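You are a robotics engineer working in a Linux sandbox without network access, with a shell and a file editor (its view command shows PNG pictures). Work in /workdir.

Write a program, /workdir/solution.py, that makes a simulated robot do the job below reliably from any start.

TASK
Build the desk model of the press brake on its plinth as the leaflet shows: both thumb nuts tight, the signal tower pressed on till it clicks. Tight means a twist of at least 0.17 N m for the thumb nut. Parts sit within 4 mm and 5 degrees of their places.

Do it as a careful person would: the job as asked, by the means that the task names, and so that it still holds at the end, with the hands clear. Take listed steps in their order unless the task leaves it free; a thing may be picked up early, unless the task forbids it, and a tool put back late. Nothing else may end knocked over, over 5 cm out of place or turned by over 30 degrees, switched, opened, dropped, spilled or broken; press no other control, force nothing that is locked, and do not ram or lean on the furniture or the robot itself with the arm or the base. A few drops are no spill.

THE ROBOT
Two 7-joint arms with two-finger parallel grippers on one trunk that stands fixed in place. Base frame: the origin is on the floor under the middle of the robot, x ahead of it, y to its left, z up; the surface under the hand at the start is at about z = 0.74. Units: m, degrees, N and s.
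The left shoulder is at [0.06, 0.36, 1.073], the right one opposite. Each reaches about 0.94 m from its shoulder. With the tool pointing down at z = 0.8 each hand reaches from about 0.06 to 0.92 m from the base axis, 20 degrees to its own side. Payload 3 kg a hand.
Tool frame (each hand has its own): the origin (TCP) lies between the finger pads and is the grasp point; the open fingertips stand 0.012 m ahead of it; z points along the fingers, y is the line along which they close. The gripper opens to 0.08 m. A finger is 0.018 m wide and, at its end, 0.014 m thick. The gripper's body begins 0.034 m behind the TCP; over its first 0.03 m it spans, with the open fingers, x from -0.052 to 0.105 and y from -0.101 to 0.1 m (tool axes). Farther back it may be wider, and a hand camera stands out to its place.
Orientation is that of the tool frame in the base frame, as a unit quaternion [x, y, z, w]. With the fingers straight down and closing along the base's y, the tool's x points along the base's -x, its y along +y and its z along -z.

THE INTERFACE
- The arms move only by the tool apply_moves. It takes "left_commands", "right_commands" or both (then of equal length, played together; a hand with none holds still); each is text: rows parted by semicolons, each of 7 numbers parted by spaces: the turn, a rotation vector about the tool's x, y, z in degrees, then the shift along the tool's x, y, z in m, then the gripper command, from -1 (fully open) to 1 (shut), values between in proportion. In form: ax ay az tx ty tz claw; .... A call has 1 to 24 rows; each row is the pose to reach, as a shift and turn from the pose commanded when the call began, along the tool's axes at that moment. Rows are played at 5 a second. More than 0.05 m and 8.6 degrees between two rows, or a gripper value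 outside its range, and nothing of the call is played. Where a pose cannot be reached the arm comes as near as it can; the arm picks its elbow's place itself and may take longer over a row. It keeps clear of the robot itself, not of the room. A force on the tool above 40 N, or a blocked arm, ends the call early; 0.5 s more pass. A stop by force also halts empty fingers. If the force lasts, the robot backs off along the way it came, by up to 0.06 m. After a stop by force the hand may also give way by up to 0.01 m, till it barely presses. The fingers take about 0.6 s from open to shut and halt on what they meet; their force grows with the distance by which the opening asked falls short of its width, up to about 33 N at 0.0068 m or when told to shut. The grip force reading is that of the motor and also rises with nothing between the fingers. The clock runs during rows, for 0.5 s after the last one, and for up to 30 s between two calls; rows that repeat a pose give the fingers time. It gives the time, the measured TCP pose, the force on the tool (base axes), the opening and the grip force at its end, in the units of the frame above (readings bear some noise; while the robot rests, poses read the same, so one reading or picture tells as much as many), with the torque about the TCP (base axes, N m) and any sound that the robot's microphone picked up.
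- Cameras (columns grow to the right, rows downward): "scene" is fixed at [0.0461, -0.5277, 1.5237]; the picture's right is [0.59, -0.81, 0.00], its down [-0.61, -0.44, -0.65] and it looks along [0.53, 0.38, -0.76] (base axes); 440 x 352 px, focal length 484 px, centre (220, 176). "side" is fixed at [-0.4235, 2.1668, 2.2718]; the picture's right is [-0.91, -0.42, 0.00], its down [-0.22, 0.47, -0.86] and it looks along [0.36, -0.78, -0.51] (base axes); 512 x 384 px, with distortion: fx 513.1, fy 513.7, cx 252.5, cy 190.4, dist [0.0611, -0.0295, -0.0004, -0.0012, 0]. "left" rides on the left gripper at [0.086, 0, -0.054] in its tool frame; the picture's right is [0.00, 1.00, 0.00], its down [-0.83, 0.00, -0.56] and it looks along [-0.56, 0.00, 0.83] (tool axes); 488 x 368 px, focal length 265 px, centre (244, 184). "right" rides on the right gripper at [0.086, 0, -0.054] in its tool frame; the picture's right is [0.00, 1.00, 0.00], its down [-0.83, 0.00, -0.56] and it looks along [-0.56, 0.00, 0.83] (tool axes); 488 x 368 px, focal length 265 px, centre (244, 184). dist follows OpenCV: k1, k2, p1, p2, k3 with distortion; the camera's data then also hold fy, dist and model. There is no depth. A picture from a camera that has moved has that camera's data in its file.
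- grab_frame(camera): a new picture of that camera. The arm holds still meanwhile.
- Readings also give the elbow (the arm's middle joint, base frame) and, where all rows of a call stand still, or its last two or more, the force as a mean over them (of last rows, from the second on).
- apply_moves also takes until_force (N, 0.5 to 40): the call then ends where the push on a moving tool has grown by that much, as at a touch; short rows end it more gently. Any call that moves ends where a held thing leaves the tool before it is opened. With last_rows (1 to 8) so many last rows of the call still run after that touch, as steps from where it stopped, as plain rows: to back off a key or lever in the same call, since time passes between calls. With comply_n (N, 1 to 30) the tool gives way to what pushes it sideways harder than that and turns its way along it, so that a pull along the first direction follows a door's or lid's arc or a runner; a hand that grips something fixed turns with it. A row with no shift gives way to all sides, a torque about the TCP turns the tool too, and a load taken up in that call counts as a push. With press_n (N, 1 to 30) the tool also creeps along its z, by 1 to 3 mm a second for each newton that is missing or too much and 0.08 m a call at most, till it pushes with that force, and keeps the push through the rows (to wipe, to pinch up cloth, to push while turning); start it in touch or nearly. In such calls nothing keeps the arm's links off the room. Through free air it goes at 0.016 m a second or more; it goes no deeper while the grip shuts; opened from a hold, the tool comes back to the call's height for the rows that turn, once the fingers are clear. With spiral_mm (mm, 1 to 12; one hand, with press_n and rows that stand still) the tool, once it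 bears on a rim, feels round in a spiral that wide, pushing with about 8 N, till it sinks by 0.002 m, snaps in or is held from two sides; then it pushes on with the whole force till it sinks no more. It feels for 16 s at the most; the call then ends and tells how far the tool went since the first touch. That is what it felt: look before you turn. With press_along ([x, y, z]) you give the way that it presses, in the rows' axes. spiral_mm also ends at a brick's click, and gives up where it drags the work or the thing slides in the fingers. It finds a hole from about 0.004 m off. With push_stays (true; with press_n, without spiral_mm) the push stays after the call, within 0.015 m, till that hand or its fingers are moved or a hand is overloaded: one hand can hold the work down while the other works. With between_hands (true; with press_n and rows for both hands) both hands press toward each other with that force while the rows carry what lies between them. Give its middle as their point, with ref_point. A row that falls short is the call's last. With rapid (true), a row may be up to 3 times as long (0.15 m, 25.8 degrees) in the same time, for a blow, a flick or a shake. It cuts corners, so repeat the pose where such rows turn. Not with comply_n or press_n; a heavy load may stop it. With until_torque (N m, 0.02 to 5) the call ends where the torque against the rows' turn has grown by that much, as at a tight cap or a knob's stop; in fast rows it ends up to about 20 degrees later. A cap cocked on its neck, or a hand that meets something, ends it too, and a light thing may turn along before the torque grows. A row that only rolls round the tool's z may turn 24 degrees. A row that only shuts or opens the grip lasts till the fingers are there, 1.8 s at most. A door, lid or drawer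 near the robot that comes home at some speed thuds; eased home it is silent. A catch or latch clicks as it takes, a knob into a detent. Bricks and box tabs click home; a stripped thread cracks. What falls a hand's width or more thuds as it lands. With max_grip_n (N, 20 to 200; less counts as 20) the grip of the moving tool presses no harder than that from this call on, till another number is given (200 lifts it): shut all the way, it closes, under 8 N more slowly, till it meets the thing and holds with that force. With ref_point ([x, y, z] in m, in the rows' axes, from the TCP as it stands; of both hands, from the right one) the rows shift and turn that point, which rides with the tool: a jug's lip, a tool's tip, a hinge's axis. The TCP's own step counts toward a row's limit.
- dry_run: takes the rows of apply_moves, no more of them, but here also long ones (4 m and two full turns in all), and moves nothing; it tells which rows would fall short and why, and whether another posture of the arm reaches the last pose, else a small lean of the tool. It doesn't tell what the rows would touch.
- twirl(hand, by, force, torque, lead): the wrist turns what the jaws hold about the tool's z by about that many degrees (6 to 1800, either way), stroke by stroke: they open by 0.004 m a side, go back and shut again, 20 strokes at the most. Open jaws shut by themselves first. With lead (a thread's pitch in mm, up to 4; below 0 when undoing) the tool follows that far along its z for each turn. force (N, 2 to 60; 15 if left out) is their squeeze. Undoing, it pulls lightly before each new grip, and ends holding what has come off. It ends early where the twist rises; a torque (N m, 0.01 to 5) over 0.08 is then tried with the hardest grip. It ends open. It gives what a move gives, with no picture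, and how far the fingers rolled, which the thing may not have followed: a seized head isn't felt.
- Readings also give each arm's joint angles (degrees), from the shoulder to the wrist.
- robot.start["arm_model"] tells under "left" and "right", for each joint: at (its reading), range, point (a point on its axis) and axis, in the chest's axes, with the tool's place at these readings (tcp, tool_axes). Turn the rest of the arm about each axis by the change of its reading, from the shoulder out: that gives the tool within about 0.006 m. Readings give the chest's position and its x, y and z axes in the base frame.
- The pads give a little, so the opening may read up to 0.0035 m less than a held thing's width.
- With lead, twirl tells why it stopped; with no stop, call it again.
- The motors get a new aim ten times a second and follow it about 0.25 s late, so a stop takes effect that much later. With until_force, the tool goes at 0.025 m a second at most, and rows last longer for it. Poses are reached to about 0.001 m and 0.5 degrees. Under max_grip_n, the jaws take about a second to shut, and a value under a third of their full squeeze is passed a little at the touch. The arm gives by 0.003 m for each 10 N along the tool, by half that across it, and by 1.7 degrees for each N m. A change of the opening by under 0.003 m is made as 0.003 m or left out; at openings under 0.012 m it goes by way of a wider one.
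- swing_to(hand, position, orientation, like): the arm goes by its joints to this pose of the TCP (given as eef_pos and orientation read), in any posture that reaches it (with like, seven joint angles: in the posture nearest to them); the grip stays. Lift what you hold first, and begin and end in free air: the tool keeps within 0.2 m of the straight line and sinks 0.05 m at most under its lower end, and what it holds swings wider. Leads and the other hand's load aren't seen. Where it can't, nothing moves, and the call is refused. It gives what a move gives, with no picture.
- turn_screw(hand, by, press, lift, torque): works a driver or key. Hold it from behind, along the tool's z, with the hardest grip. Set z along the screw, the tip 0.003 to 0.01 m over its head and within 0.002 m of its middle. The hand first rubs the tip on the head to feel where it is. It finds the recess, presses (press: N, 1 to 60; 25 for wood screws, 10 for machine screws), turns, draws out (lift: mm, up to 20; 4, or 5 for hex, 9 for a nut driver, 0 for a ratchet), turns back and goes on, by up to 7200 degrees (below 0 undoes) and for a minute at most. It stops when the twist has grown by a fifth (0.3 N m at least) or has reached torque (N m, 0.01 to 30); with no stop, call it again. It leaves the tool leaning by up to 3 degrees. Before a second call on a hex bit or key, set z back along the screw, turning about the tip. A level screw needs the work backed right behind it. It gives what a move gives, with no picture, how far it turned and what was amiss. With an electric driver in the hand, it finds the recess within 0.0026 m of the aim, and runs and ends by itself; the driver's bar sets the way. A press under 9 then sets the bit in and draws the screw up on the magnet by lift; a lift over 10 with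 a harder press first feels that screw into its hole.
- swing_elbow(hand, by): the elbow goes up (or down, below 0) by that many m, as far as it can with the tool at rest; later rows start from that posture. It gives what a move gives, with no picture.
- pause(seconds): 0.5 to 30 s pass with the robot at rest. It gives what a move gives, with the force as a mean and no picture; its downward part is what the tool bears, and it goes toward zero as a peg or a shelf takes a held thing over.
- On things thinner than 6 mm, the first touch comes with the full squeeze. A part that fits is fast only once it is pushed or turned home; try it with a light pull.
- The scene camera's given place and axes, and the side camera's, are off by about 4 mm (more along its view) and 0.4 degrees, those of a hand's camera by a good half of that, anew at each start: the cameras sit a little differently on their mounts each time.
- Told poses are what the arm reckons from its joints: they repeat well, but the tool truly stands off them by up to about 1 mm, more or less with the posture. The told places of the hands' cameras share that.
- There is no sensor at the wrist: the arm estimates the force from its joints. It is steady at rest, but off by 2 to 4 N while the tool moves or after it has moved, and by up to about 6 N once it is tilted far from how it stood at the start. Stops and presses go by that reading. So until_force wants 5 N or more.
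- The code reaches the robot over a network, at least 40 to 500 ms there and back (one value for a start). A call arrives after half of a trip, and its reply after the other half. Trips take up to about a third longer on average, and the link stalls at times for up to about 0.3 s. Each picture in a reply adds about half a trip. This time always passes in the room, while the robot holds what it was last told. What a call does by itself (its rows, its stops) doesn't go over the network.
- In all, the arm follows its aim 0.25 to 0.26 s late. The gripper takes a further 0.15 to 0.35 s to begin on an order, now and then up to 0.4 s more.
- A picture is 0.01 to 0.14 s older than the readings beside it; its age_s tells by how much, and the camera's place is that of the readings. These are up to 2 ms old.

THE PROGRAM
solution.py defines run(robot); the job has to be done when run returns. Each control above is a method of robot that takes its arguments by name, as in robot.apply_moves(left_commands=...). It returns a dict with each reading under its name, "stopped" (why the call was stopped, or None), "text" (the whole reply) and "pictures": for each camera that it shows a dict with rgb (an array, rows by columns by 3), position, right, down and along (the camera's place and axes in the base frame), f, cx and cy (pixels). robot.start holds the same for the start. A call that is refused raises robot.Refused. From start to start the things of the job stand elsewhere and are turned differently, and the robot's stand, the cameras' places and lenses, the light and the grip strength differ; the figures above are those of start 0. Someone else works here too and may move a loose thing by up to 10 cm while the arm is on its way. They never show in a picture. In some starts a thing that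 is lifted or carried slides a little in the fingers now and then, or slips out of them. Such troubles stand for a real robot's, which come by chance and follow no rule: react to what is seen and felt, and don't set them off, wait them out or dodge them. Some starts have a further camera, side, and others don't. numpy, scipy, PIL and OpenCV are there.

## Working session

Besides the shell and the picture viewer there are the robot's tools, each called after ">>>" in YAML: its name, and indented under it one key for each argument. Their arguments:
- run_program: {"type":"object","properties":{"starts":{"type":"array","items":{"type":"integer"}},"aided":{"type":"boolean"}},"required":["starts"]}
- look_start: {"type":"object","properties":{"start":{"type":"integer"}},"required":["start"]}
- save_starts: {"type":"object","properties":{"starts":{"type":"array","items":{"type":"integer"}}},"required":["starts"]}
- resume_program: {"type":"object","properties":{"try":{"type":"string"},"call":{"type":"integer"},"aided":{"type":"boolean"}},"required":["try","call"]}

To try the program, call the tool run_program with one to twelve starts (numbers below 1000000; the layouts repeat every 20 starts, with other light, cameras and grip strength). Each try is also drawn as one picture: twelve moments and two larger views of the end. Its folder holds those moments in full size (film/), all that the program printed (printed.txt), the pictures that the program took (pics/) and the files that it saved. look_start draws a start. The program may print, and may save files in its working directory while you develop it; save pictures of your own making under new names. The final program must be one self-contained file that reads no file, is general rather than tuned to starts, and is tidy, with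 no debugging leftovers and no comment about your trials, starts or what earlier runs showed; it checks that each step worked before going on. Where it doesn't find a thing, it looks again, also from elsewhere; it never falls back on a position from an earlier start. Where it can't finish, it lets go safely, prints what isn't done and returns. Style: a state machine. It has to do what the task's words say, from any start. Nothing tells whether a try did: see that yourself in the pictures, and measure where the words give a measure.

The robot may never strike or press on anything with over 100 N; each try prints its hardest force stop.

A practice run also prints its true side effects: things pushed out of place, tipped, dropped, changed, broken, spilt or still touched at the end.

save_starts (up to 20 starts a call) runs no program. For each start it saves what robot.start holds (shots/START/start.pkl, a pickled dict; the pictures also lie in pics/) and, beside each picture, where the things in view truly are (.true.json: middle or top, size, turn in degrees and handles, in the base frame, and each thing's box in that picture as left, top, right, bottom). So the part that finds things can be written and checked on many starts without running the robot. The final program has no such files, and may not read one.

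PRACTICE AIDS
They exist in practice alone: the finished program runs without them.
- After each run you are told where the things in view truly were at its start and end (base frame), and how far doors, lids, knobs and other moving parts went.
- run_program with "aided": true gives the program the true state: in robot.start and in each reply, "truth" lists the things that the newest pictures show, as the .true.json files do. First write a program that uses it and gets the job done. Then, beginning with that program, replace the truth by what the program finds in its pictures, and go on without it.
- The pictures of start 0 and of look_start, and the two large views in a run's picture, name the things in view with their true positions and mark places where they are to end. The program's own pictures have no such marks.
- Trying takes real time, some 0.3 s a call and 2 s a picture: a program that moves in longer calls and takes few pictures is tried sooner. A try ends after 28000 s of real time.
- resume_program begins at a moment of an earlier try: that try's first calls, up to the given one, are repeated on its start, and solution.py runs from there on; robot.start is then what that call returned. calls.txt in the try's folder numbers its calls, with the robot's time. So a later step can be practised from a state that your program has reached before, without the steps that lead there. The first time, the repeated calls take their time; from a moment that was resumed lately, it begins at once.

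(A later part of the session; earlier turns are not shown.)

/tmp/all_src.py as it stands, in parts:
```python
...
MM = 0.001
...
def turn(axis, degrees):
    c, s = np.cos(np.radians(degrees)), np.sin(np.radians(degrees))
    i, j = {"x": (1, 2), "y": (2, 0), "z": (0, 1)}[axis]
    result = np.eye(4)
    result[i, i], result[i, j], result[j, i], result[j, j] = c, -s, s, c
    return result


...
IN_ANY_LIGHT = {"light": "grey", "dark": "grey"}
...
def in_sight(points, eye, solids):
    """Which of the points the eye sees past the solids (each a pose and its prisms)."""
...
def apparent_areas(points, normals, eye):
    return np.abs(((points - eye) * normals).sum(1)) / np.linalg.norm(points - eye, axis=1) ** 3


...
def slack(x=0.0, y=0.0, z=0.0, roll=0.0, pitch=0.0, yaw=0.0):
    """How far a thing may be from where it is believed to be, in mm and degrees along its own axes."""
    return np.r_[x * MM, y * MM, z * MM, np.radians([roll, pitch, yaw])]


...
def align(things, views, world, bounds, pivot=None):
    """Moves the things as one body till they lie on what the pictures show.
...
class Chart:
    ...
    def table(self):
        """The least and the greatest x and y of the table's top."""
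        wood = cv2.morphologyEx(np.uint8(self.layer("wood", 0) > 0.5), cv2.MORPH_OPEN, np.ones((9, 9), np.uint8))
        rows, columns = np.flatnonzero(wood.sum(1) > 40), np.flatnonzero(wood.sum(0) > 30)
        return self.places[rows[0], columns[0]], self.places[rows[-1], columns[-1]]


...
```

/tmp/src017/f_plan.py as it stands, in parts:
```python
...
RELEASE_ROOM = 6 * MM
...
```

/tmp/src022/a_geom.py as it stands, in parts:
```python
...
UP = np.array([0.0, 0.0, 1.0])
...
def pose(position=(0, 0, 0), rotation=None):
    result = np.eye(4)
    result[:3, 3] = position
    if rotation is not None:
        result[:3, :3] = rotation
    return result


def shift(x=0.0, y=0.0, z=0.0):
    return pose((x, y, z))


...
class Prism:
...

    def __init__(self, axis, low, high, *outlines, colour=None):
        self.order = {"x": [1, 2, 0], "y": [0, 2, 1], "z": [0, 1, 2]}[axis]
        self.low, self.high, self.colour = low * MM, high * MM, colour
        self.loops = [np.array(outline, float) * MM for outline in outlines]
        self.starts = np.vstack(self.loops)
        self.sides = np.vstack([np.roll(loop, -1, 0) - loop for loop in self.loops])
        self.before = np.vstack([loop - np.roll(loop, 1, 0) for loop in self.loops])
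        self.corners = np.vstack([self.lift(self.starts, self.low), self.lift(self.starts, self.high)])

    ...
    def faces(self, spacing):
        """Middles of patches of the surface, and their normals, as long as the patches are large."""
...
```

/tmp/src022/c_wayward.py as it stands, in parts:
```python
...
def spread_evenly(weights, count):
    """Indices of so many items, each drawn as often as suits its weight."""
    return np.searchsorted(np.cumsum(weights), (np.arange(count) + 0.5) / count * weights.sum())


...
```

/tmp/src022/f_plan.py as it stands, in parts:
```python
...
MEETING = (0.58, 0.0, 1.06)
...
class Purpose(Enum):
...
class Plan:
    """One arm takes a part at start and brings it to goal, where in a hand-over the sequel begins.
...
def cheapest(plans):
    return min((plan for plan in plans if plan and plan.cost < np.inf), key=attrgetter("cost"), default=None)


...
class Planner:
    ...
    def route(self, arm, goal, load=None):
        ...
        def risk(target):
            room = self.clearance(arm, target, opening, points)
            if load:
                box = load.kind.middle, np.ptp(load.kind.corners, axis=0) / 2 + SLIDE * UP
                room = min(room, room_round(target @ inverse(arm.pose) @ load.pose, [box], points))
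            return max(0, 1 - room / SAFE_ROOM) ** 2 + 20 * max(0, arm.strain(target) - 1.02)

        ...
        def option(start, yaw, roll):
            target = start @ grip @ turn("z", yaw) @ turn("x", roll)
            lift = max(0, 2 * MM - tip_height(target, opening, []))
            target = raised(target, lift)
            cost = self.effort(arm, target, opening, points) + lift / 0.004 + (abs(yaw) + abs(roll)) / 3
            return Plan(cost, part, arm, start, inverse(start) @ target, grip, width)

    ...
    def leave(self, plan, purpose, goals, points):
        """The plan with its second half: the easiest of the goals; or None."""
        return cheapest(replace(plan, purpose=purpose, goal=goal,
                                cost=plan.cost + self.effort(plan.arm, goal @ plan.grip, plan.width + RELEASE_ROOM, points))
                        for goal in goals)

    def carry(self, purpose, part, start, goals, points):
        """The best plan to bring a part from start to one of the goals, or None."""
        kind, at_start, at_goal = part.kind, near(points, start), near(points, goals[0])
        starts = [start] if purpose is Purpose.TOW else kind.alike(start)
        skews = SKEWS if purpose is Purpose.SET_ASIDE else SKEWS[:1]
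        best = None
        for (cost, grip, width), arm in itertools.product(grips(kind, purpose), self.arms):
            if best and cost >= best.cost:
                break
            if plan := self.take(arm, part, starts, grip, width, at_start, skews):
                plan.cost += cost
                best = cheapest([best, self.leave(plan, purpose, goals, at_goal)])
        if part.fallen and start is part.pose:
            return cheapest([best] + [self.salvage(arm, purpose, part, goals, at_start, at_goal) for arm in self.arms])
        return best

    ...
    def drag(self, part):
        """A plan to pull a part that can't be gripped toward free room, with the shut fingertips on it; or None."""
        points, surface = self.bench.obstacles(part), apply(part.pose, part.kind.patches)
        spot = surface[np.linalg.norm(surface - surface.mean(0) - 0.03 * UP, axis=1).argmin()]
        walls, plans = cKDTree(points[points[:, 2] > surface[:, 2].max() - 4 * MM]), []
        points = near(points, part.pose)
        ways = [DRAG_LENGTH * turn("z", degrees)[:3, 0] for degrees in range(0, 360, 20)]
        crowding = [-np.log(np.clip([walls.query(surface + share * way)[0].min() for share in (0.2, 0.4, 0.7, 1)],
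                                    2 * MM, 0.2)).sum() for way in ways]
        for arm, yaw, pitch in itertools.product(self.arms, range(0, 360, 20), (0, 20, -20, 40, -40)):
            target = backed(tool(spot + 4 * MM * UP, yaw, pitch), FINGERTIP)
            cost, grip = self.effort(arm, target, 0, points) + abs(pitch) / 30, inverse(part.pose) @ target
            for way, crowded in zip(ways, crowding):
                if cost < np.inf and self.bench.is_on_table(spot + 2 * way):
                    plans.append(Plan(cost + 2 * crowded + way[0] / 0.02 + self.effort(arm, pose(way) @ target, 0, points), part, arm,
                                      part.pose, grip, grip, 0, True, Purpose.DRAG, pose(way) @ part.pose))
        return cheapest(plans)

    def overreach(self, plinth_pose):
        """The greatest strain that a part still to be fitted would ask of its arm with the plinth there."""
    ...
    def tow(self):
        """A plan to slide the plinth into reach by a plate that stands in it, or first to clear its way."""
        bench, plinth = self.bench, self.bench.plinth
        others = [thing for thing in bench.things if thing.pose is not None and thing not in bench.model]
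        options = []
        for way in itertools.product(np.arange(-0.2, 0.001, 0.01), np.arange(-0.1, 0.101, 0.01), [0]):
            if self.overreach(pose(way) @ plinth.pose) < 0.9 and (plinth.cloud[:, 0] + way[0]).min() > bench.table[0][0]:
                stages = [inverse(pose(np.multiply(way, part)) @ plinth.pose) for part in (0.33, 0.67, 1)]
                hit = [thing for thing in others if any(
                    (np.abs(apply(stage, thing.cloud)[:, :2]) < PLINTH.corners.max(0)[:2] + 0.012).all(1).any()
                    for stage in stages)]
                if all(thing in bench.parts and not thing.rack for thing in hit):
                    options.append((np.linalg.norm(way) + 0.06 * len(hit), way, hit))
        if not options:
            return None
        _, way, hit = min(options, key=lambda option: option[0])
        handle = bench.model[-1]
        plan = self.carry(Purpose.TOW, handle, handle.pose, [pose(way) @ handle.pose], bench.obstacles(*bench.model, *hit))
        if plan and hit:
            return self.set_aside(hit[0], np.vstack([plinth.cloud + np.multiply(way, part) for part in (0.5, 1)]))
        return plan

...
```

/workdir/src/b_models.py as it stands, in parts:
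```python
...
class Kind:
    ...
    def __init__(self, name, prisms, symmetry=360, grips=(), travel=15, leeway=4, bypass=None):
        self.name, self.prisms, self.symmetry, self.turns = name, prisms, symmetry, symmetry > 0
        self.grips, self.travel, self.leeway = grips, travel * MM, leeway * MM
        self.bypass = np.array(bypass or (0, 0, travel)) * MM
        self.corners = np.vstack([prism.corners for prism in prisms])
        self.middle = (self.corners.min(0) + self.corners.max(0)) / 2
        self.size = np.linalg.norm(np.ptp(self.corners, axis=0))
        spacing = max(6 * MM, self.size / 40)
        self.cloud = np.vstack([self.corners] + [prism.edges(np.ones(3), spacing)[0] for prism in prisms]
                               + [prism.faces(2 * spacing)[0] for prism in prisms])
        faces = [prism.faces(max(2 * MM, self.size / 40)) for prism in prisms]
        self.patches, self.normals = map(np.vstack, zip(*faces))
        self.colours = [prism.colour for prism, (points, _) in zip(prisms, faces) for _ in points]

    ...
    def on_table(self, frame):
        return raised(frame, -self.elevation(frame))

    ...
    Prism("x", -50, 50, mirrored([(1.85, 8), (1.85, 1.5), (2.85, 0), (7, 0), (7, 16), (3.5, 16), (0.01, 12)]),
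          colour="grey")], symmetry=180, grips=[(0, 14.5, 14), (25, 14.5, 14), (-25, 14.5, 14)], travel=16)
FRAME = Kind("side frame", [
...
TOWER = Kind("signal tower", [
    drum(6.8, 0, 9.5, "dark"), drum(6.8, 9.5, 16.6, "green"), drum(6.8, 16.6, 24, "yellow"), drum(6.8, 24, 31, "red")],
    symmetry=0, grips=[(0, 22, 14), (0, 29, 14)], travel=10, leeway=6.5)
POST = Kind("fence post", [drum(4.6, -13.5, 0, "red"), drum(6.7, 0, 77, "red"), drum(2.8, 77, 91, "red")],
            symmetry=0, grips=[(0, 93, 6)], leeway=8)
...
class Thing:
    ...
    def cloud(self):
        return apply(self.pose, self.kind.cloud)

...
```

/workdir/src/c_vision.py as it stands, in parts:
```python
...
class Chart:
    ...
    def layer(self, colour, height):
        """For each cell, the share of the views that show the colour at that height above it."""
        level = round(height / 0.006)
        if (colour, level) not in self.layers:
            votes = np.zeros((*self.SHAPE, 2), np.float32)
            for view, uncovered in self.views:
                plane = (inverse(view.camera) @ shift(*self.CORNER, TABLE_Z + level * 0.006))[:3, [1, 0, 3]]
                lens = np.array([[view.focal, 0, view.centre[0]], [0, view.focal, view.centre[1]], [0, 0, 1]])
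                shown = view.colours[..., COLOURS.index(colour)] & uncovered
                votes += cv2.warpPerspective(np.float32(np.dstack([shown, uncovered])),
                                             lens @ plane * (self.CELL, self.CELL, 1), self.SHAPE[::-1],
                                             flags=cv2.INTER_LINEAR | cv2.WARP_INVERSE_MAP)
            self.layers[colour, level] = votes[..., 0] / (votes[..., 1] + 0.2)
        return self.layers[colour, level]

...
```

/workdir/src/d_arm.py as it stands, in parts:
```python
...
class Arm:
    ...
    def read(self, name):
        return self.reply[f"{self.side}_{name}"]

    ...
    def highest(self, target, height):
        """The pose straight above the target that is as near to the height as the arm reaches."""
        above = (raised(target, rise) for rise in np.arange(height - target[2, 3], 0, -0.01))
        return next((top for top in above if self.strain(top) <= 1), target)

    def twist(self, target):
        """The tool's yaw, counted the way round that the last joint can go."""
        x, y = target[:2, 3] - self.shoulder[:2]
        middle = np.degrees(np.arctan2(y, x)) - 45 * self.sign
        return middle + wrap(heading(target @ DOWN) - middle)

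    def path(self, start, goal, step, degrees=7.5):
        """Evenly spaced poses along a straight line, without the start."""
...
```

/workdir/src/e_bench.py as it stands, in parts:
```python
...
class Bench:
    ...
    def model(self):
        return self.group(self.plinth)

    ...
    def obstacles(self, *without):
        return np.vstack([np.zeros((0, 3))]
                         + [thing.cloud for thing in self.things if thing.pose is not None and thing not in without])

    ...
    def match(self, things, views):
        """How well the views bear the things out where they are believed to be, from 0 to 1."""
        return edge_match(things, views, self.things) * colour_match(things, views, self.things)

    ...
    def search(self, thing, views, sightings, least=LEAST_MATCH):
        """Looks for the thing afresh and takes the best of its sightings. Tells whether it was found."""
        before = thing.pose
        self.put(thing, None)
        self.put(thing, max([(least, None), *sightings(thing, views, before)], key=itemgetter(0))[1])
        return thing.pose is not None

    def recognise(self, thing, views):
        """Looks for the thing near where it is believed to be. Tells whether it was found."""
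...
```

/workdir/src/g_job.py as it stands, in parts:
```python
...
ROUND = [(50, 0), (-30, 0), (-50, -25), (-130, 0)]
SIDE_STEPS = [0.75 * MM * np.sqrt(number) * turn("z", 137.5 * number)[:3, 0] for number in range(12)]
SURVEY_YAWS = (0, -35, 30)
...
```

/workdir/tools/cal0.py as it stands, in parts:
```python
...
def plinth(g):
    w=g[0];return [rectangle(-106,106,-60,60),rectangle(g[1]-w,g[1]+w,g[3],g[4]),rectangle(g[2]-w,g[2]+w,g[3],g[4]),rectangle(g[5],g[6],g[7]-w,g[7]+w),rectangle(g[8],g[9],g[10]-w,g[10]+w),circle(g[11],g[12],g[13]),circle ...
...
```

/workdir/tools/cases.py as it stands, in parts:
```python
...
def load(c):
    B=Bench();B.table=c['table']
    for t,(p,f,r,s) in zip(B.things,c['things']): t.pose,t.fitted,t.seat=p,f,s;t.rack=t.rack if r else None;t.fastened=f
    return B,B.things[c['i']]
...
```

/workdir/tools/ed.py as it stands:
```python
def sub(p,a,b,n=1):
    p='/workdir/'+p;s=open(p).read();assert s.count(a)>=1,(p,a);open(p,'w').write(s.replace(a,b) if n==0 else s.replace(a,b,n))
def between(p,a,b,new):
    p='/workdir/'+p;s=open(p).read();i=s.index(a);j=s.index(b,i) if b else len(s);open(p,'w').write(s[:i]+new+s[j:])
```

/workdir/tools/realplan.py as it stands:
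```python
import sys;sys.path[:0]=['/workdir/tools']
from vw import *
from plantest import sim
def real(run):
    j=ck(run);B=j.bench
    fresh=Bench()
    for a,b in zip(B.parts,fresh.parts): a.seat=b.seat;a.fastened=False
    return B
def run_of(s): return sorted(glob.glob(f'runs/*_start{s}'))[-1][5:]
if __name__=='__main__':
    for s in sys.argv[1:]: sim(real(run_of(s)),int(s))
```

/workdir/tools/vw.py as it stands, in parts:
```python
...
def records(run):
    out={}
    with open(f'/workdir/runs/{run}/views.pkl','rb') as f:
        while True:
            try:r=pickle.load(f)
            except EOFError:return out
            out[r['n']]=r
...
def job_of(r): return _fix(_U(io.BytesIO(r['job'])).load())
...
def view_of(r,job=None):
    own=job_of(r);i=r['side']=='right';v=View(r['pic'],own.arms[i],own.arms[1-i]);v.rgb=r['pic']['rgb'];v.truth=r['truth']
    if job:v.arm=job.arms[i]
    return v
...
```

```bash
cd /workdir && python - <<'E'
import glob,re,collections,numpy as np
for f in sorted(glob.glob('/workdir/runs/022*/log.txt')+glob.glob('/workdir/runs/017*/log.txt')):
    L=open(f).read().split('\n');k=None;o=[]
    for i,l in enumerate(L):
        if re.match('[A-Z]',l):k=l.split('@')[0]
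        if k and 'tower' in k and ("until_force" in l or 'press_n' in l) and 'err' in L[i+1] and 'SET' not in k:
            z=float(re.search(r'\} \[(.*?)\]',l)[1].split()[2]);F=re.search(r'F \[(.*?)\]',l)[1].split()
            o.append('%s%.1f%s(%s)'%(k[0],z,'S' if 'stopped' in l else '',F[2])+('snap' if 'snap' in l else ''))
    print(f[14:26],*o)
E
```

```text
017_start120 G761.3(-1.1) I921.5S(1.) P943.8S(2.) P942.3(28.)snap
017_start122 G761.6(1.8) I926.2S(0.9) I921.5(6.5) P943.5S(1.8) P942.2(28.4)snap
017_start123
017_start125 G762.2(2.) I928.0S(1.8) I922.6(6.6) P944.2S(3.1) P942.8(28.2)snap
017_start126 G762.1(0.4) I927.4S(0.5) I922.4S(0.7) P943.7S(2.2) P942.5(27.7)snap
017_start127 G763.9(2.6) I928.4S(0.6) I924.1S(2.8) P943.6S(2.7) P942.4(27.7)snap
017_start128
017_start132 G763.1(0.7) I923.3(6.) P943.1S(1.8) P941.7(27.8)snap
017_start134 G764.8(0.9) G764.4(0.1) I929.5S(1.8) I924.9S(1.1) P943.7S(1.9) P942.4(27.4)snap
017_start135
017_start138
017_start139 G763.2(0.9) I923.3S(1.6) P944.1S(3.5) P942.8(27.7)snap
022_start180 G767.7(2.) I928.1S(3.1) P943.5S(0.7) P942.3(27.)snap
022_start181 G768.6(0.2) I928.6S(1.3) P943.4S(0.9) P941.9(28.2)snap
022_start183
022_start185 G768.4(0.9) I928.5(7.4) P943.5S(1.8) P942.1(26.7)snap
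022_start187 G763.6(0.2) G768.8(0.5) I928.8S(2.3) P943.6S(2.) P942.3(28.3)snap
022_start188 G771.4(0.1) I931.4S(2.) P943.3S(0.2) P942.1(28.2)snap
022_start189 G770.1(0.1) I929.9(7.2) P943.1S(1.6) P941.8(27.4)snap
022_start192 G771.1(-1.2) I935.4S(-1.5) I935.7S(0.6) I935.3S(0.) I936.5S(2.4) I935.7S(-1.3) I930.9(4.1) P942.9(5.3) P941.8(28.2)snap
022_start194 G771.9(0.6) G769.1(0.3) I934.1S(1.1) I929.4S(1.7) P943.3S(0.5) P942.0(27.3)snap
022_start195 G768.6(-0.6) I929.1S(-0.1) P943.8S(-2.1) P942.1(27.8)snap
022_start196 G768.8(1.5) I928.8S(0.7) P943.3S(1.1) P942.1(27.7)snap
022_start197 G770.1(1.6) I930.0S(1.5) P943.6S(1.5) P942.3(28.4)snap
```

```bash
cd /workdir && python - <<'E'
import sys;sys.path[:0]=['tools']
from ed import *
sub('src/b_models.py','leeway=6.5','leeway=5')
sub('src/g_job.py','0.75 * MM * np.sqrt(number) * turn("z", 137.5 * number)[:3, 0] for number in range(12)','0.55 * MM * np.sqrt(number) * turn("z", 137.5 * number)[:3, 0] for number in range(16)')
E
python build.py; head -12 tools/data.py; cat > tools/appr.py <<'E'
"""error of the single-view estimate before a grasp"""
import os,sys;sys.path[:0]=['/workdir/tools']
os.environ['OMP_NUM_THREADS']=os.environ['OPENBLAS_NUM_THREADS']='1'
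from vw import *
S={}
for d in sorted(glob.glob(f'/workdir/runs/{sys.argv[1]}*')):
    for n,r in records(d.split('/')[-1]).items():
        if r['state']!='approach':continue
        j=job_of(r);p=j.plan;t=p.part;B=j.bench
        if p.pinched or t.fitted or (sys.argv[2:] and t.kind not in [globals()[k] for k in sys.argv[2:]]):continue
        if t.kind is POST: t.berth[2,3]=-MM
        if t.berth is None: t.pose=t.kind.on_table(t.pose)
        V=[view_of(r,j)];ok=B.recognise(t.rack or t,V)
        if t.rack: align([t],V,B.things,slack(0.6,0.6,roll=1.5,pitch=1*(t.kind is POST)))
        u=min([u for u in r['truth'] if u['name'].endswith(t.kind.name)],key=lambda u:np.linalg.norm(u['centre']-t.middle),default=None)
        if u and ok and t.kind is not TOWER:S.setdefault(t.kind.name,[]).append([*(turn('z',p.arm.twist(p.arm.pose))[:3,:3].T@(u['centre']-t.middle)*1e3),B.match([t],V)])
for k,v in S.items():print(k,len(v),'mean',np.mean(v,0),'sd',np.std(v,0),'max',np.abs(v).max(0))
E
(timeout 560 python tools/sim.py 143:1:0.5 > /tmp/s1.txt 2>&1 & python tools/appr.py 022; wait); cat /tmp/s1.txt
```

```text
2161 lines
import sys,pickle,types,glob
sys.path[:0]=['/workdir/tools']
from mont import mont
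_src=''.join(open(f).read()+'\n\n' for f in sorted(glob.glob('/workdir/src/*.py')))
open('/tmp/all_src.py','w').write(_src)
exec(compile(_src,'/tmp/all_src.py','exec'))
np.set_printoptions(precision=2,suppress=True,linewidth=170)
class FakeArm:
    def __init__(s,side): s.side=side;s.bias=np.zeros(3);s.mount=np.eye(4);s.woods=[]
    def read(s,n): return s.opening
    pose=property(lambda s:pose(s.bias)@s.told)
FAR=FakeArm('x');FAR.told=shift(0,0,-3);FAR.opening=.08
back gauge 12 mean [ 0.47 -0.18 -0.39  0.66] sd [1.14 0.52 0.02 0.05] max [2.35 1.1  0.43 0.72]
bed 12 mean [ 0.16 -0.12 -0.5   0.75] sd [0.59 0.4  0.   0.05] max [1.27 0.69 0.5  0.81]
drive housing 32 mean [ 0.16  0.07 -0.45  0.73] sd [0.55 0.52 0.   0.08] max [1.16 1.21 0.45 0.87]
die 13 mean [-0.23  0.03  0.    0.69] sd [0.37 0.38 0.   0.05] max [0.75 0.89 0.   0.78]
side frame 24 mean [-0.19 -0.34 -0.5   0.64] sd [0.47 0.69 0.   0.1 ] max [1.17 1.6  0.5  0.81]
ram 12 mean [ 0.23 -0.12  0.1   0.68] sd [0.47 0.47 0.   0.1 ] max [0.89 0.82 0.11 0.86]
tie bar 13 mean [-0.41 -0.34  0.26  0.81] sd [0.6  0.54 0.3  0.06] max [1.57 1.13 0.76 0.88]
top cover 13 mean [-0.26  0.07 -0.5   0.74] sd [0.51 0.35 0.   0.05] max [1.07 0.78 0.5  0.79]
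thumb nut 30 mean [ 0.   -0.01  0.35  0.67] sd [0.64 0.47 0.   0.04] max [1.49 1.22 0.35 0.76]
fence post 23 mean [0.67 0.04 0.43 0.73] sd [1.18 0.48 0.84 0.08] max [5.45 1.17 4.38 0.84]
fence panel 11 mean [-0.    0.01  0.    0.76] sd [0.55 0.35 0.   0.05] max [0.99 0.68 0.   0.83]
Not done: thumb nut, thumb nut, fence post, fence post, signal tower, fence panel
143:1:0.5 unfitted: ['thumb nut', 'fence post', 'fence post', 'signal tower', 'fence panel'] clock 1180 cpu 155
```

```bash
cd /workdir && python tools/st.py sim_s143; grep -v "err \[" runs/sim_s143_1/log.txt | tail -32 | cut -c1-170
```

```text
sim_s143_1 SURVEY, gauge:l/27, bed:l/16, SET_ASIDE-housing:r G C !slip S S, TOW-bed:r G TOW RELEASE INSPECT, SET_ASIDE-housing:r G C !slip S S, SET_ASIDE-nut:l/16, die:l/8, frame:r G C !slip S S, frame:r/10, frame:r, ram:l/16, bar:l G C !slip S, HO-bar:l/8 G C HO ok, HO-housing:l G C HO ok, HO-housing:l/8 G C HO ok, cover:r, nut:l G C AIM INSERT START_THREAD TIGHTEN RELEASE INSPECT TIGHTEN RELEASE INSPECT TIGHTEN RELEASE INSPECT FINISH 
   #515 1125s l  [647.14 -68.84 897.12] F [0. 0. 0.] Mz 0.0 o 22.3 g 0 
   #516 1128s l  [647.14 -68.84 896.12] F [0. 0. 0.] Mz 0.0 o 22.3 g 0 
   #517 1130s l  [647.14 -68.84 896.12] F [0. 0. 0.] Mz 0.0 o 31.0 g 0 
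   #518 1133s l  [647.14 -68.84 897.12] F [0. 0. 0.] Mz 0.0 o 31.0 g 0 
   #519 1134s l  [647.14 -68.84 897.12] F [0. 0. 0.] Mz 0.0 o 22.3 g 0 
   #520 1138s l  [647.14 -68.84 896.12] F [0. 0. 0.] Mz 0.0 o 22.3 g 0 
   #521 1139s l  [647.14 -68.84 896.12] F [0. 0. 0.] Mz 0.0 o 31.0 g 0 
   #522 1142s l  [647.14 -68.84 897.12] F [0. 0. 0.] Mz 0.0 o 31.0 g 0 
   #523 1143s l  [647.14 -68.84 897.12] F [0. 0. 0.] Mz 0.0 o 22.3 g 0 
   #524 1147s l  [647.14 -68.84 896.12] F [0. 0. 0.] Mz 0.0 o 22.3 g 0 
   #525 1148s l  [647.14 -68.84 896.12] F [0. 0. 0.] Mz 0.0 o 31.0 g 0 
   #526 1151s l  [647.14 -68.84 897.12] F [0. 0. 0.] Mz 0.0 o 31.0 g 0 
   #527 1153s l  [647.14 -68.84 897.12] F [0. 0. 0.] Mz 0.0 o 22.3 g 0 
   #528 1156s l  [647.14 -68.84 896.12] F [0. 0. 0.] Mz 0.0 o 22.3 g 0 
   #529 1157s l  [647.14 -68.84 896.12] F [0. 0. 0.] Mz 0.0 o 31.0 g 0 
   #530 1161s l  [647.14 -68.84 896.12] F [0. 0. 0.] Mz 0.0 o 31.0 g 0 
   #531 1162s l  [647.14 -68.84 896.12] F [0. 0. 0.] Mz 0.0 o 4.8 g 0 
RELEASE thumb nut @531 t=1162 cpu=151
   #532 1163s l  [647.14 -68.84 896.12] F [0. 0. 0.] Mz 0.0 o 30.0 g 0 
   #533 1165s l  [647.14 -68.84 941.12] F [0. 0. 0.] Mz 0.0 o 30.0 g 0 
INSPECT thumb nut @533 t=1165 cpu=151
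   #534 1170s r  [ 736.27 -223.3  1063.39] F [0. 0. 0.] Mz 0.0 o 80.0 g 0 
   #535 view 120 left
   #536 view 121 right
   #537 1175s r  [ 599.97 -389.99 1240.09] F [0. 0. 0.] Mz 0.0 o 80.0 g 0 
     align plinth 11 [ 0.05  0.01 -0.    0.    0.    0.01] e 0.83 c 0.96 truth-est [ 0.02 -0.03  0.  ] yaw 0 tilt 0
     align plinth 11 [ 0.11 -0.22  0.2   0.    0.    0.02] e 0.83 c 0.91 truth-est [-0.08  0.18 -0.2 ] yaw 0 tilt 0
     align plinth 11 [-0.16  0.21 -0.15  0.    0.   -0.02] e 0.83 c 0.95 truth-est [ 0.08 -0.03 -0.05] yaw 0 tilt 0
     align thumb nut 1 [-0.03 -0.15 -0.01  0.02 -0.02  0.  ] e 0.88 c 1.00 truth-est [ 0.11  0.12 -0.04] yaw -0 tilt 0
     align thumb nut 1 [-0.03 -0.2   0.03 -0.05 -0.15  0.  ] e 0.88 c 1.00 truth-est [ 0.13  0.17 -0.08] yaw -0 tilt 0
FINISH thumb nut @537 t=1175 cpu=153
   #538 1180s l  [ 600.03  389.99 1239.98] F [0. 0. 0.] Mz 0.0 o 30.0 g 0 
```

```bash
cd /workdir && sed -n '/^class Sim/,$p' tools/sim.py | cut -c1-260
```

```text
class Sim:
    class Refused(Exception): pass
    def __init__(s,n,seed=0):
        s.start=pickle.load(open(f'/workdir/shots/{n%20}/start.pkl','rb'));s.r={k:v for k,v in s.start.items() if k.startswith(('left','right'))};s.r['clock']=0
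        s.B=real(run_of(n));s.held={};s.rng=np.random.default_rng(seed);s.arms={k:Arm(s,k) for k in('left','right')};s.slip=0
    def tool(s,side): return pose(s.r[side+'_eef_pos'],Rotation.from_quat(s.r[side+'_orientation']).as_matrix())
    def reply(s,**k): return {**s.r,'stopped':None,'text':'',**k}
    def swing_elbow(s,**k): return s.reply()
    def picture(s,side):
        cam=s.tool(side)@LENS;solids=[(t.pose,DRAW.get(t.kind,t.kind.prisms)) for t in s.B.things if t.pose is not None]
        for k in s.arms:
            o=np.array([(0,12),(14,12),(14,-5),(26,-26),(26,-40),(10,-40),(10,-6),(0,-6)])+(s.r[k+'_opening']/2/MM,0)
            solids.append((s.tool(k),[Prism('x',-9,9,o*(i,1),colour='dark') for i in(1,-1)]+[block(*b) for b in HAND if k!=side]))
        return dict(rgb=render(cam,solids,s.B.table,s.rng),position=cam[:3,3],right=cam[:3,0],down=cam[:3,1],along=cam[:3,2],f=265.,cx=244.,cy=184.)
    def grab_frame(s,camera):
        inv={v:k for k,v in NAMES.items()}
        return s.reply(pictures={camera:s.picture(camera)},truth=[dict(name=inv.get(t.kind,t.kind.name),centre=t.middle,yaw=heading(t.pose)-90*(t.kind in(FRAME,PANEL)),tilt=round(lean(t.pose))) for t in s.B.things if t.pose is not None])
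    def free(s,side,v):
        part=s.held.pop(side)[0];B=s.B
        if any(h[0] is part for h in s.held.values()):return
        for twin in B.parts:
            if twin.kind is part.kind:
                for seat in part.kind.alike(twin.seat):
                    d,a=gap(B.plinth.pose@seat,part.pose)
                    if d<.004 and a<9: twin.seat=part.seat;part.seat=seat;part.pose=B.plinth.pose@seat;part.fitted=True;return
        part.pose=raised(part.pose,max(0,-part.kind.elevation(part.pose)));fall(part,B.things,v,s.rng.normal(0,1,3)*min(1,np.linalg.norm(v)*20))
    def apply_moves(s,**k):
        side='left' if 'left_commands' in k else 'right';arm=s.arms[side];stopped='the torque grew' if 'until_torque' in k else None
        rows=np.array([r.split() for r in k[side+'_commands'].split(';')],float);assert 1<=len(rows)<=24,len(rows)
        T0=last=s.tool(side)
        for r in rows:
            T=T0@nudge(np.r_[r[3:6],np.radians(r[:3])]);d,a=gap(last,T);assert d<=.05 and a<=(24 if d<.001 and np.abs(r[:2]).max()<.01 else 8.6),(d,a);assert -1<=r[6]<=1
            o=(1-r[6])*.04;now=s.r[side+'_opening'];v=(T-last)[:3,3]*5;s.r['clock']+=.2
            if side in s.held and o>now+.001: s.free(side,v)
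            elif side in s.held and not s.held[side][0].fitted and s.rng.random()<s.slip*d: s.free(side,v);stopped='the held thing left the tool'
            elif side not in s.held and o<now-1e-4:
                for p in s.B.parts:
                    if p.pose is not None and np.linalg.norm(p.middle-T[:3,3])<.12 and (y:=pinched(p,T,now)) and y[1]-y[0]>o:
                        if not p.fitted: p.pose=pose(-T[:3,1]*sum(y)/2)@p.pose
                        s.held[side]=p,inverse(T)@p.pose,y[1]-y[0]-.001;p.rack=None;break
            if side in s.held:
                p,rel,o=s.held[side]
                if not p.fitted:p.pose=T@rel
                elif p.kind in HANDLES:s.B.put(s.B.plinth,shift(*v[:2]/5)@s.B.plinth.pose)
            s.r[side+'_opening']=o;last=T
            if stopped:break
        s.r[side+'_eef_pos']=T[:3,3];s.r[side+'_orientation']=Rotation.from_matrix(T[:3,:3]).as_quat();s.r['clock']+=.8
        s.r[side+'_elbow']=arm.joints(T)[0];x,y=T[:2,3]-arm.shoulder[:2];s.r[side+'_joint angles']=[0]*6+[arm.sign*(arm.twist(T)-np.degrees(np.arctan2(y,x)))]
        return s.reply(stopped=stopped,text=stopped or '',**({'heard':'snap'} if 'press_n' in k else {}))
if __name__=='__main__':
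    for a in sys.argv[1:]:
        n,seed,slip=(a.split(':')+[0,0])[:3];os.chdir('/workdir');r=Sim(int(n),int(seed));r.slip=float(slip);d=f'/workdir/runs/sim_s{n}_{seed}';os.system(f'rm -rf {d};mkdir {d}');os.chdir(d);t=time.time()
        runpy.run_path('/workdir/solution.py')['run'](r);print(a,'unfitted:',[p.kind.name for p in r.B.parts if not p.fitted],'clock %.0f cpu %.0f'%(r.r['clock'],time.time()-t),flush=True)
```

```bash
cd /workdir && sed -i 's/                for p in s.B.parts:$/                for p in sorted((p for p in s.B.parts if p.pose is not None),key=lambda p:np.linalg.norm(p.middle-T[:3,3])):/' tools/sim.py; cat build.py; awk 'length>120{print FILENAME":"FNR": "$0}' src/*.py; python build.py final; python -m pyflakes solution.py 2>&1 | head; python - <<'E'
import re,ast
s=open('/workdir/solution.py').read()
names=set(re.findall(r'(?:def|class) (\w+)',s))|set(re.findall(r'^([A-Z_]+) =',s,re.M))|set(re.findall(r'self\.(\w+)',s))
print([n for n in names if len(re.findall(r'\b'+n+r'\b',s))<2])
E
cat src/c_wayward.py
```

```text
"""build.py [final] | [dev] [extra.py ...] [ck=runs/X/ck_N.pkl:STATE]"""
import sys,glob,base64,zlib,re
src='\n\n'.join(open(f).read() for f in sorted(glob.glob('/workdir/src/*.py')))
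if 'final' not in sys.argv:
    src+=open('/workdir/dev/hooks.py').read()
    for a in sys.argv[1:]:
        if a.startswith('ck='):
            f,st=a[3:].split(':');src+='_CK = (%s, %r, %r)\n'%(re.search(r'ck_(\d+)',f)[1],base64.b64encode(zlib.compress(open(f,'rb').read())),st)
        elif a.endswith('.py'): src+=open(a).read()
        else: src+=a+'\n'
open('/workdir/solution.py','w').write(src);compile(src,'solution.py','exec');print(len(src.split('\n')),'lines')
src/c_wayward.py:13:             beyond = np.abs(apply(inverse(thing.pose), points) - thing.kind.middle) - np.ptp(thing.kind.corners, axis=0) / 2
src/c_wayward.py:31:             patches = spread_evenly(apparent_areas(kind.patches, kind.normals, eye) * in_sight(kind.patches, eye, alone), 32)
src/c_wayward.py:54:                 self.new[nearer] = ~colours[nearer, COLOURS.index(IN_ANY_LIGHT.get(prism.colour, prism.colour or "grey"))]
src/e_bench.py:80:                 yield score, frame if kind.turns else frame @ turn("z", np.degrees(np.arctan2(frame[2, 1], frame[2, 0])))
src/f_plan.py:99:     surface = np.vstack([samples[0] for prism in kind.prisms for samples in (prism.edges(UP, 2 * MM), prism.faces(2 * MM))])
src/f_plan.py:164:                 tops[1:1] = [arm.highest(shift(*np.clip(hub - top[:2, 3], -inward, inward)) @ top, height) for top in tops]
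src/f_plan.py:239:                                 cost=plan.cost + self.effort(plan.arm, goal @ plan.grip, plan.width + RELEASE_ROOM, points))
src/f_plan.py:308:         """The two plans joined by a hand-over, the tools in a V and their cameras low; None if the hands would touch."""
src/f_plan.py:312:         facing = Rotation.align_vectors([(0, second.arm.sign, 0), -UP], [z1 - z2, z1 + z2 + 0.3 * x1 + 0.2 * x2], (9, 1))
src/f_plan.py:336:         one_sided = [max(arm.strain(tool((x, y, TABLE_Z))) for arm in self.arms) > 0.95 or abs(y) > 0.19 for x, y in spots]
src/f_plan.py:372:                     plans.append(Plan(cost + 2 * crowded + way[0] / 0.02 + self.effort(arm, pose(way) @ target, 0, points), part, arm,
src/f_plan.py:393:             if self.overreach(pose(way) @ plinth.pose) < 0.9 and (plinth.cloud[:, 0] + way[0]).min() > bench.table[0][0]:
src/f_plan.py:404:         plan = self.carry(Purpose.TOW, handle, handle.pose, [pose(way) @ handle.pose], bench.obstacles(*bench.model, *hit))
2078 lines
python3.13: No module named pyflakes
['survey', 'follow', 'tighten', 'finish', 'start_thread', 'hand_over', 'choose', 'release', 'approach', 'insert', 'inspect']
# ---------------------------------------------------------------- finding a part however it lies

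def spread_evenly(weights, count):
    """Indices of so many items, each drawn as often as suits its weight."""
    return np.searchsorted(np.cumsum(weights), (np.arange(count) + 0.5) / count * weights.sum())


def floor(points, world, margin):
    """The height of the table, or of the board on it, under each point."""
    heights = np.full(points.shape[:-1], TABLE_Z)
    for thing in world:
        if thing.kind in BOARDS and thing.pose is not None:
            beyond = np.abs(apply(inverse(thing.pose), points) - thing.kind.middle) - np.ptp(thing.kind.corners, axis=0) / 2
            heights[(beyond[..., :2] < margin).all(-1)] = TABLE_Z + np.ptp(thing.kind.corners[:, 2])
    return heights


class Aspects:
    """Samples of the edges and of the surface that a kind of thing shows in each direction, from its middle."""

    DIRECTIONS = unit(BOX_LATTICE)

    def __init__(self, kind):
        colours = np.array([COLOURS.index(IN_ANY_LIGHT.get(colour, colour)) for colour in kind.colours])
        alone, samples = [(np.eye(4), kind.prisms)], []
        for direction in self.DIRECTIONS:
            eye = kind.middle + 0.25 * direction
            points, spans = map(np.vstack, zip(*(prism.edges(eye, kind.size / 30) for prism in kind.prisms)))
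            lengths = np.linalg.norm(np.cross(spans, direction), axis=1) * in_sight(points, eye, alone)
            edges = spread_evenly(lengths, 48)
            patches = spread_evenly(apparent_areas(kind.patches, kind.normals, eye) * in_sight(kind.patches, eye, alone), 32)
            samples.append((points[edges] - kind.middle, spans[edges], lengths.sum(),
                            kind.patches[patches] - kind.middle, colours[patches]))
        self.points, self.spans, self.lengths, self.patches, self.colours = map(np.array, zip(*samples))


class Novelty:
    """What a view shows that the known things don't explain."""

    def __init__(self, view, world, table):
        self.view = view
        brightness = np.log(view.image[::2, ::2].mean(2) + 3)
        flat = (2 * np.indices(brightness.shape)[::-1].reshape(2, -1).T - view.centre) / view.focal
        eye, ends = view.camera[:3, 3], apply(view.camera, np.c_[flat, np.ones(len(flat))])
        colours = view.colours[::2, ::2]
        self.depth = ((eye[2] - TABLE_Z) / np.maximum(eye[2] - ends[:, 2], 0.01)).reshape(brightness.shape)
        spots = (eye + (ends - eye) * self.depth.reshape(-1, 1))[:, :2].reshape(*brightness.shape, 2)
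        self.new = ~colours[..., COLOURS.index("wood")] & ((spots > table[0]) & (spots < table[1])).all(2)
        for frame, prisms in view.solids(world):
            for prism in prisms:
                depth = prism.meets(apply(inverse(frame), eye), apply(inverse(frame), ends)).reshape(brightness.shape)
                nearer = depth < self.depth
                self.depth[nearer] = depth[nearer]
                self.new[nearer] = ~colours[nearer, COLOURS.index(IN_ANY_LIGHT.get(prism.colour, prism.colour or "grey"))]
                if prism.colour == "light" and nearer.any():
                    self.new[nearer] |= np.abs(brightness[nearer] - np.percentile(brightness[nearer], 70)) > 0.15
        known = np.zeros(view.image.shape[:2], np.uint8)
        columns, rows = Outline([thing for thing in world if thing.pose is not None], view, world).pixels.round().T
        known[rows.astype(int), columns.astype(int)] = 1
        self.edges = edge_maps(view.image, 1 - 0.7 * cv2.dilate(known, np.ones((7, 7), np.uint8)))

    def locate(self, local):
        """The rows and columns of points in the camera's frame, and whether each could be seen there."""
        pixels = (self.view.pixels(local) + 0.5).astype(int)
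        columns, rows = (np.clip(pixels[..., axis], 0, self.edges.shape[1 - axis] - 1) for axis in (0, 1))
        inside = (columns == pixels[..., 0]) & (rows == pixels[..., 1])
        return rows, columns, inside & (local[..., 2] < self.depth[rows // 2, columns // 2] + 3 * MM)

    def paint(self, local, colours):
        """Whether each point could be seen, and how well the picture bears out something new of its colour there."""
        rows, columns, seen = self.locate(local)
        return seen, seen * self.view.colours[rows, columns, colours] * (0.6 + 0.4 * self.new[rows // 2, columns // 2])

    def evidence(self, aspects, frames):
        """For each pose of a thing's middle: all its edges, those due and those found, and its paint due and found."""
        local = inverse(self.view.camera) @ frames
        turns, shifts = local[:, :3, :3].transpose(0, 2, 1), local[:, None, :3, 3]
        side = ((turns * shifts).sum(2) @ aspects.DIRECTIONS.T).argmin(1)
        points, spans = aspects.points[side] @ turns + shifts, aspects.spans[side] @ turns
        along = spans[..., :2] * points[..., 2:] - points[..., :2] * spans[..., 2:]
        layers = np.round(np.degrees(np.arctan2(-along[..., 0], along[..., 1])) / EDGE_ANGLES[1]).astype(int)
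        rows, columns, seen = self.locate(points)
        counts = [np.ones_like(seen), seen, seen * self.edges[rows, columns, layers % len(EDGE_ANGLES)] / 255,
                  *self.paint(aspects.patches[side] @ turns + shifts, aspects.colours[side])]
        return np.array([count.mean(1) for count in counts]) * aspects.lengths[side]


class Hunt:
    """The search for a part in any pose: many guesses, of which the better ones are varied again and again."""

    def __init__(self, kind, views, world, table):
        self.kind, self.aspects, self.world = kind, Aspects(kind), world
        self.outermost = kind.corners[np.unique((Aspects.DIRECTIONS @ kind.corners.T).argmax(1))] - kind.middle
        self.novelties = [Novelty(view, world, table) for view in views]
        self.dice = np.random.default_rng(0)

    def plausibility(self, frames):
        """Falls from 1 as a pose sinks into the table or, unless it stands upright as in a slot, into a board."""
        corners = self.outermost @ frames[:, :3, :3].transpose(0, 2, 1) + frames[:, None, :3, 3]
        sunk = np.where(frames[:, 2, 2:3] > 0.96, TABLE_Z, floor(corners, self.world, -4 * MM)) - corners[..., 2]
        return 1 / (1 + np.maximum(sunk.max(1) - 1.5 * MM, 0) / 0.008)

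    def merits(self, frames):
        whole, edges_due, edges, paint_due, paint = sum(view.evidence(self.aspects, frames) for view in self.novelties)
        return ((edges + 0.03 * edges_due) / np.sqrt(edges_due + 0.5 * whole) * (paint / (paint_due + 0.1 * whole)) ** 2
                * self.plausibility(frames))

    def guesses(self, area, count=24000):
        """Poses of the middle where its colours show, half of them near an attitude in which it can rest."""
        kind, dice = self.kind, self.dice
        spots = np.c_[dice.uniform(*area, (10 * count, 2)), TABLE_Z + MODEL_HEIGHT * dice.random(10 * count) ** 2]
        colours = [colour for colour, share in Counter(self.aspects.colours.flat).items()
                   if share > 0.1 * self.aspects.colours.size]
        seen = votes = 0
        for novelty in self.novelties:
            due, found = novelty.paint(apply(inverse(novelty.view.camera), spots)[:, None], colours)
            seen, votes = seen + due[:, 0], votes + found.max(1)
        attitudes = np.array([np.eye(4)] + [turn(*fall) for fall in FALLS[kind]])
        turns = np.zeros((2, count, 6))
        turns[0, :, 5] = dice.uniform(-np.pi, np.pi, count)
        turns[1, :, 3:] = dice.normal(size=(count, 3)) * dice.choice((0.1, 0.3, 0.6, 1.5), (count, 1))
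        frames = nudge(turns[0]) @ nudge(turns[1]) @ dice.choice(attitudes, count)
        frames[:, :3, 3] = spots[spread_evenly((votes / (seen + 0.5)) ** 10, count)]
        return frames

    def likeliest(self, area):
        """The few likeliest poses of the part within an area of the table."""
        dice, herd = self.dice, self.guesses(area)
        merits = np.concatenate([self.merits(some) for some in np.array_split(herd, 12)])
        flips = np.array([np.eye(4)] * 12 + [turn(axis, 180) for axis in "xyz"])
        for size, stride in zip(np.geomspace(1500, 12, 60).astype(int), np.geomspace(0.22, 0.03, 60)):
            fittest = np.argsort(-merits)[:size]
            herd, merits, brood = herd[fittest], merits[fittest], max(1, 1200 // size)
            steps = dice.normal(size=(size * brood, 6)) * dice.uniform(0, 1.4 * stride, (size * brood, 1))
            young = np.repeat(herd, brood, 0) @ nudge(steps * np.repeat((self.kind.size / 3, 1), 3))
            young = young @ dice.choice(flips, len(young))
            young_merits = self.merits(young)
            best = young_merits.reshape(size, brood).argmax(1) + brood * np.arange(size)
            better = young_merits[best] > merits
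            herd[better], merits[better] = young[best[better]], young_merits[best[better]]
        return herd[np.argsort(-merits)[:4]] @ pose(-self.kind.middle)
```

```bash
cd /workdir && python - <<'E'
import sys;sys.path[:0]=['tools']
from ed import *
w='src/c_wayward.py';p='src/f_plan.py';b='src/e_bench.py';m='src/b_models.py'
sub(m,'''        self.size = np.linalg.norm(np.ptp(self.corners, axis=0))
''','''        self.extent = np.ptp(self.corners, axis=0)
        self.size = np.linalg.norm(self.extent)
''')
sub(w,'np.ptp(thing.kind.corners, axis=0) / 2','thing.kind.extent / 2')
sub(w,'np.ptp(thing.kind.corners[:, 2])','thing.kind.extent[2]')
sub(p,'np.ptp(load.kind.corners, axis=0) / 2','load.kind.extent / 2')
sub(w,'''            edges = spread_evenly(lengths, 48)
            patches = spread_evenly(apparent_areas(kind.patches, kind.normals, eye) * in_sight(kind.patches, eye, alone), 32)
''','''            areas = apparent_areas(kind.patches, kind.normals, eye) * in_sight(kind.patches, eye, alone)
            edges, patches = spread_evenly(lengths, 48), spread_evenly(areas, 32)
''')
sub(w,'''                nearer = depth < self.depth
''','''                nearer, colour = depth < self.depth, IN_ANY_LIGHT.get(prism.colour, prism.colour)
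''')
sub(w,'COLOURS.index(IN_ANY_LIGHT.get(prism.colour, prism.colour or "grey"))]','COLOURS.index(colour)]')
sub('src/a_geom.py','colour=None','colour="grey"',0)
sub(b,'''                yield score, frame if kind.turns else frame @ turn("z", np.degrees(np.arctan2(frame[2, 1], frame[2, 0])))
''','''                spin = 0 if kind.turns else np.degrees(np.arctan2(frame[2, 1], frame[2, 0]))
                yield score, frame @ turn("z", spin)
''')
sub(p,'''    surface = np.vstack([samples[0] for prism in kind.prisms for samples in (prism.edges(UP, 2 * MM), prism.faces(2 * MM))])
''','''    surface = np.vstack([samples[0] for prism in kind.prisms
                         for samples in (prism.edges(UP, 2 * MM), prism.faces(2 * MM))])
''')
sub(p,'''                tops[1:1] = [arm.highest(shift(*np.clip(hub - top[:2, 3], -inward, inward)) @ top, height) for top in tops]
''','''                tops[1:1] = [arm.highest(shift(*np.clip(hub - top[:2, 3], -inward, inward)) @ top, height)
                             for top in tops]
''')
between(p,'        return cheapest(replace(plan, purpose=purpose, goal=goal,','    def carry','''        efforts = [self.effort(plan.arm, goal @ plan.grip, plan.width + RELEASE_ROOM, points) for goal in goals]
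        return cheapest(replace(plan, purpose=purpose, goal=goal, cost=plan.cost + effort)
                        for goal, effort in zip(goals, efforts))

''')
sub(p,'"""The two plans joined by a hand-over, the tools in a V and their cameras low; None if the hands would touch."""','"""The plans joined by a hand-over, the tools in a V and their cameras low; None if the hands would touch."""')
sub(p,'''        facing = Rotation.align_vectors([(0, second.arm.sign, 0), -UP], [z1 - z2, z1 + z2 + 0.3 * x1 + 0.2 * x2], (9, 1))
        meeting = pose(MEETING, facing[0].as_matrix()) @ pose(-first.part.kind.middle)
''','''        across, downward = z1 - z2, z1 + z2 + 0.3 * x1 + 0.2 * x2
        facing, _ = Rotation.align_vectors([(0, second.arm.sign, 0), -UP], [across, downward], (9, 1))
        meeting = pose(MEETING, facing.as_matrix()) @ pose(-first.part.kind.middle)
''')
sub(p,'''> 0.95 or abs(y) > 0.19 for x, y in spots]''','''> 0.95 or abs(y) > 0.19
                     for x, y in spots]''')
between(p,'                    plans.append(Plan(cost + 2 * crowded','        return cheapest(plans)','''                    total = cost + 2 * crowded + way[0] / 0.02 + self.effort(arm, pose(way) @ target, 0, points)
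                    plans.append(Plan(total, part, arm, part.pose, grip, grip, width=0, pinched=True,
                                      purpose=Purpose.DRAG, goal=pose(way) @ part.pose))
''')
sub(p,'''            if self.overreach(pose(way) @ plinth.pose) < 0.9 and (plinth.cloud[:, 0] + way[0]).min() > bench.table[0][0]:
''','''            on_table = plinth.cloud[:, 0].min() + way[0] > bench.table[0][0]
            if on_table and self.overreach(pose(way) @ plinth.pose) < 0.9:
''')
sub(p,'''        _, way, hit = min(options, key=lambda option: option[0])
        handle = bench.model[-1]
        plan = self.carry(Purpose.TOW, handle, handle.pose, [pose(way) @ handle.pose], bench.obstacles(*bench.model, *hit))
''','''        _, way, hit = min(options, key=itemgetter(0))
        handle, points = bench.model[-1], bench.obstacles(*bench.model, *hit)
        plan = self.carry(Purpose.TOW, handle, handle.pose, [pose(way) @ handle.pose], points)
''')
E
awk 'length>120{print FILENAME":"FNR": "$0}' src/*.py; python build.py; rm -rf runs/sim_*; (timeout 570 python tools/sim.py 143:1:0.5 > /tmp/s1.txt 2>&1 & timeout 570 python tools/sim.py 147:2:0.5 > /tmp/s2.txt 2>&1; wait); cat /tmp/s1.txt /tmp/s2.txt; python tools/st.py sim_
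```

```text
2169 lines
Not done: ram, tie bar, drive housing, drive housing, top cover, thumb nut, thumb nut, fence post, fence post, signal tower, fence panel
143:1:0.5 unfitted: ['ram', 'tie bar', 'drive housing', 'drive housing', 'top cover', 'thumb nut', 'thumb nut', 'fence post', 'fence post', 'signal tower', 'fence panel'] clock 894 cpu 240
The model is built.
147:2:0.5 unfitted: [] clock 1536 cpu 191
sim_s143_1 SURVEY, gauge:l/27, bed:l/16, SET_ASIDE-housing:r G C !slip S S, TOW-bed:r G TOW RELEASE INSPECT, SET_ASIDE-housing:r/16 G C !slip S S, SET_ASIDE-nut:l/8, die:l, frame:r G C !slip S S, SET_ASIDE-nut:l, frame:r/10, frame:r, ram:l/8 G C !slip S, DRAG-ram:l DRAG S, DRAG-ram:l DRAG S, DRAG-ram:l DRAG S, DRAG-ram:l DRAG S, DRAG-ram:l DRAG S, DRAG-ram:l DRAG S, DRAG-ram:l DRAG S, DRAG-ram:l DRAG S, DRAG-ram:l DRAG S FINISH 
sim_s147_2 SURVEY, gauge:l, bed:l, SET_ASIDE-tower:l, TOW-bed:l G TOW RELEASE INSPECT, SET_ASIDE-housing:r/8, SET_ASIDE-nut:l G C !slip S, die:r, frame:r, frame:r, ram:l G C !slip S S, HO-ram:l/4 G C HO C !slip S S, HO-ram:l/9 G C HO ok, bar:l G !slip S, HO-bar:l/3 G C HO ok, housing:r, housing:l G !slip S, housing:l G !slip S, housing:l G C !slip S, HO-housing:l/8 G C HO ok, cover:r, nut:l, nut:r, post:r/8, post:r G C !slip S S, HO-post:l/8 G C HO ok, tower:l G C AIM INSERT PRESS INSPECT, panel:r FINISH 
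```

```bash
cd /workdir && cp solution.py /tmp/fuzz_solution.py && sed -i "s#runpy.run_path('/workdir/solution.py')#runpy.run_path(os.environ.get('SOL','/workdir/solution.py'))#" tools/sim.py && rm -rf runs/sim_* && (SOL=/tmp/fuzz_solution.py nohup nice -n 19 bash -c 'for s in 160 161 162 164 145 166 148 169 170 171 152 173 154 155; do timeout 900 python tools/sim.py $s:3:0.5 2>&1 | tail -n 4; done' > /tmp/fuzz.txt 2>&1 &) ; sleep 1
```

```text
(no output)
```

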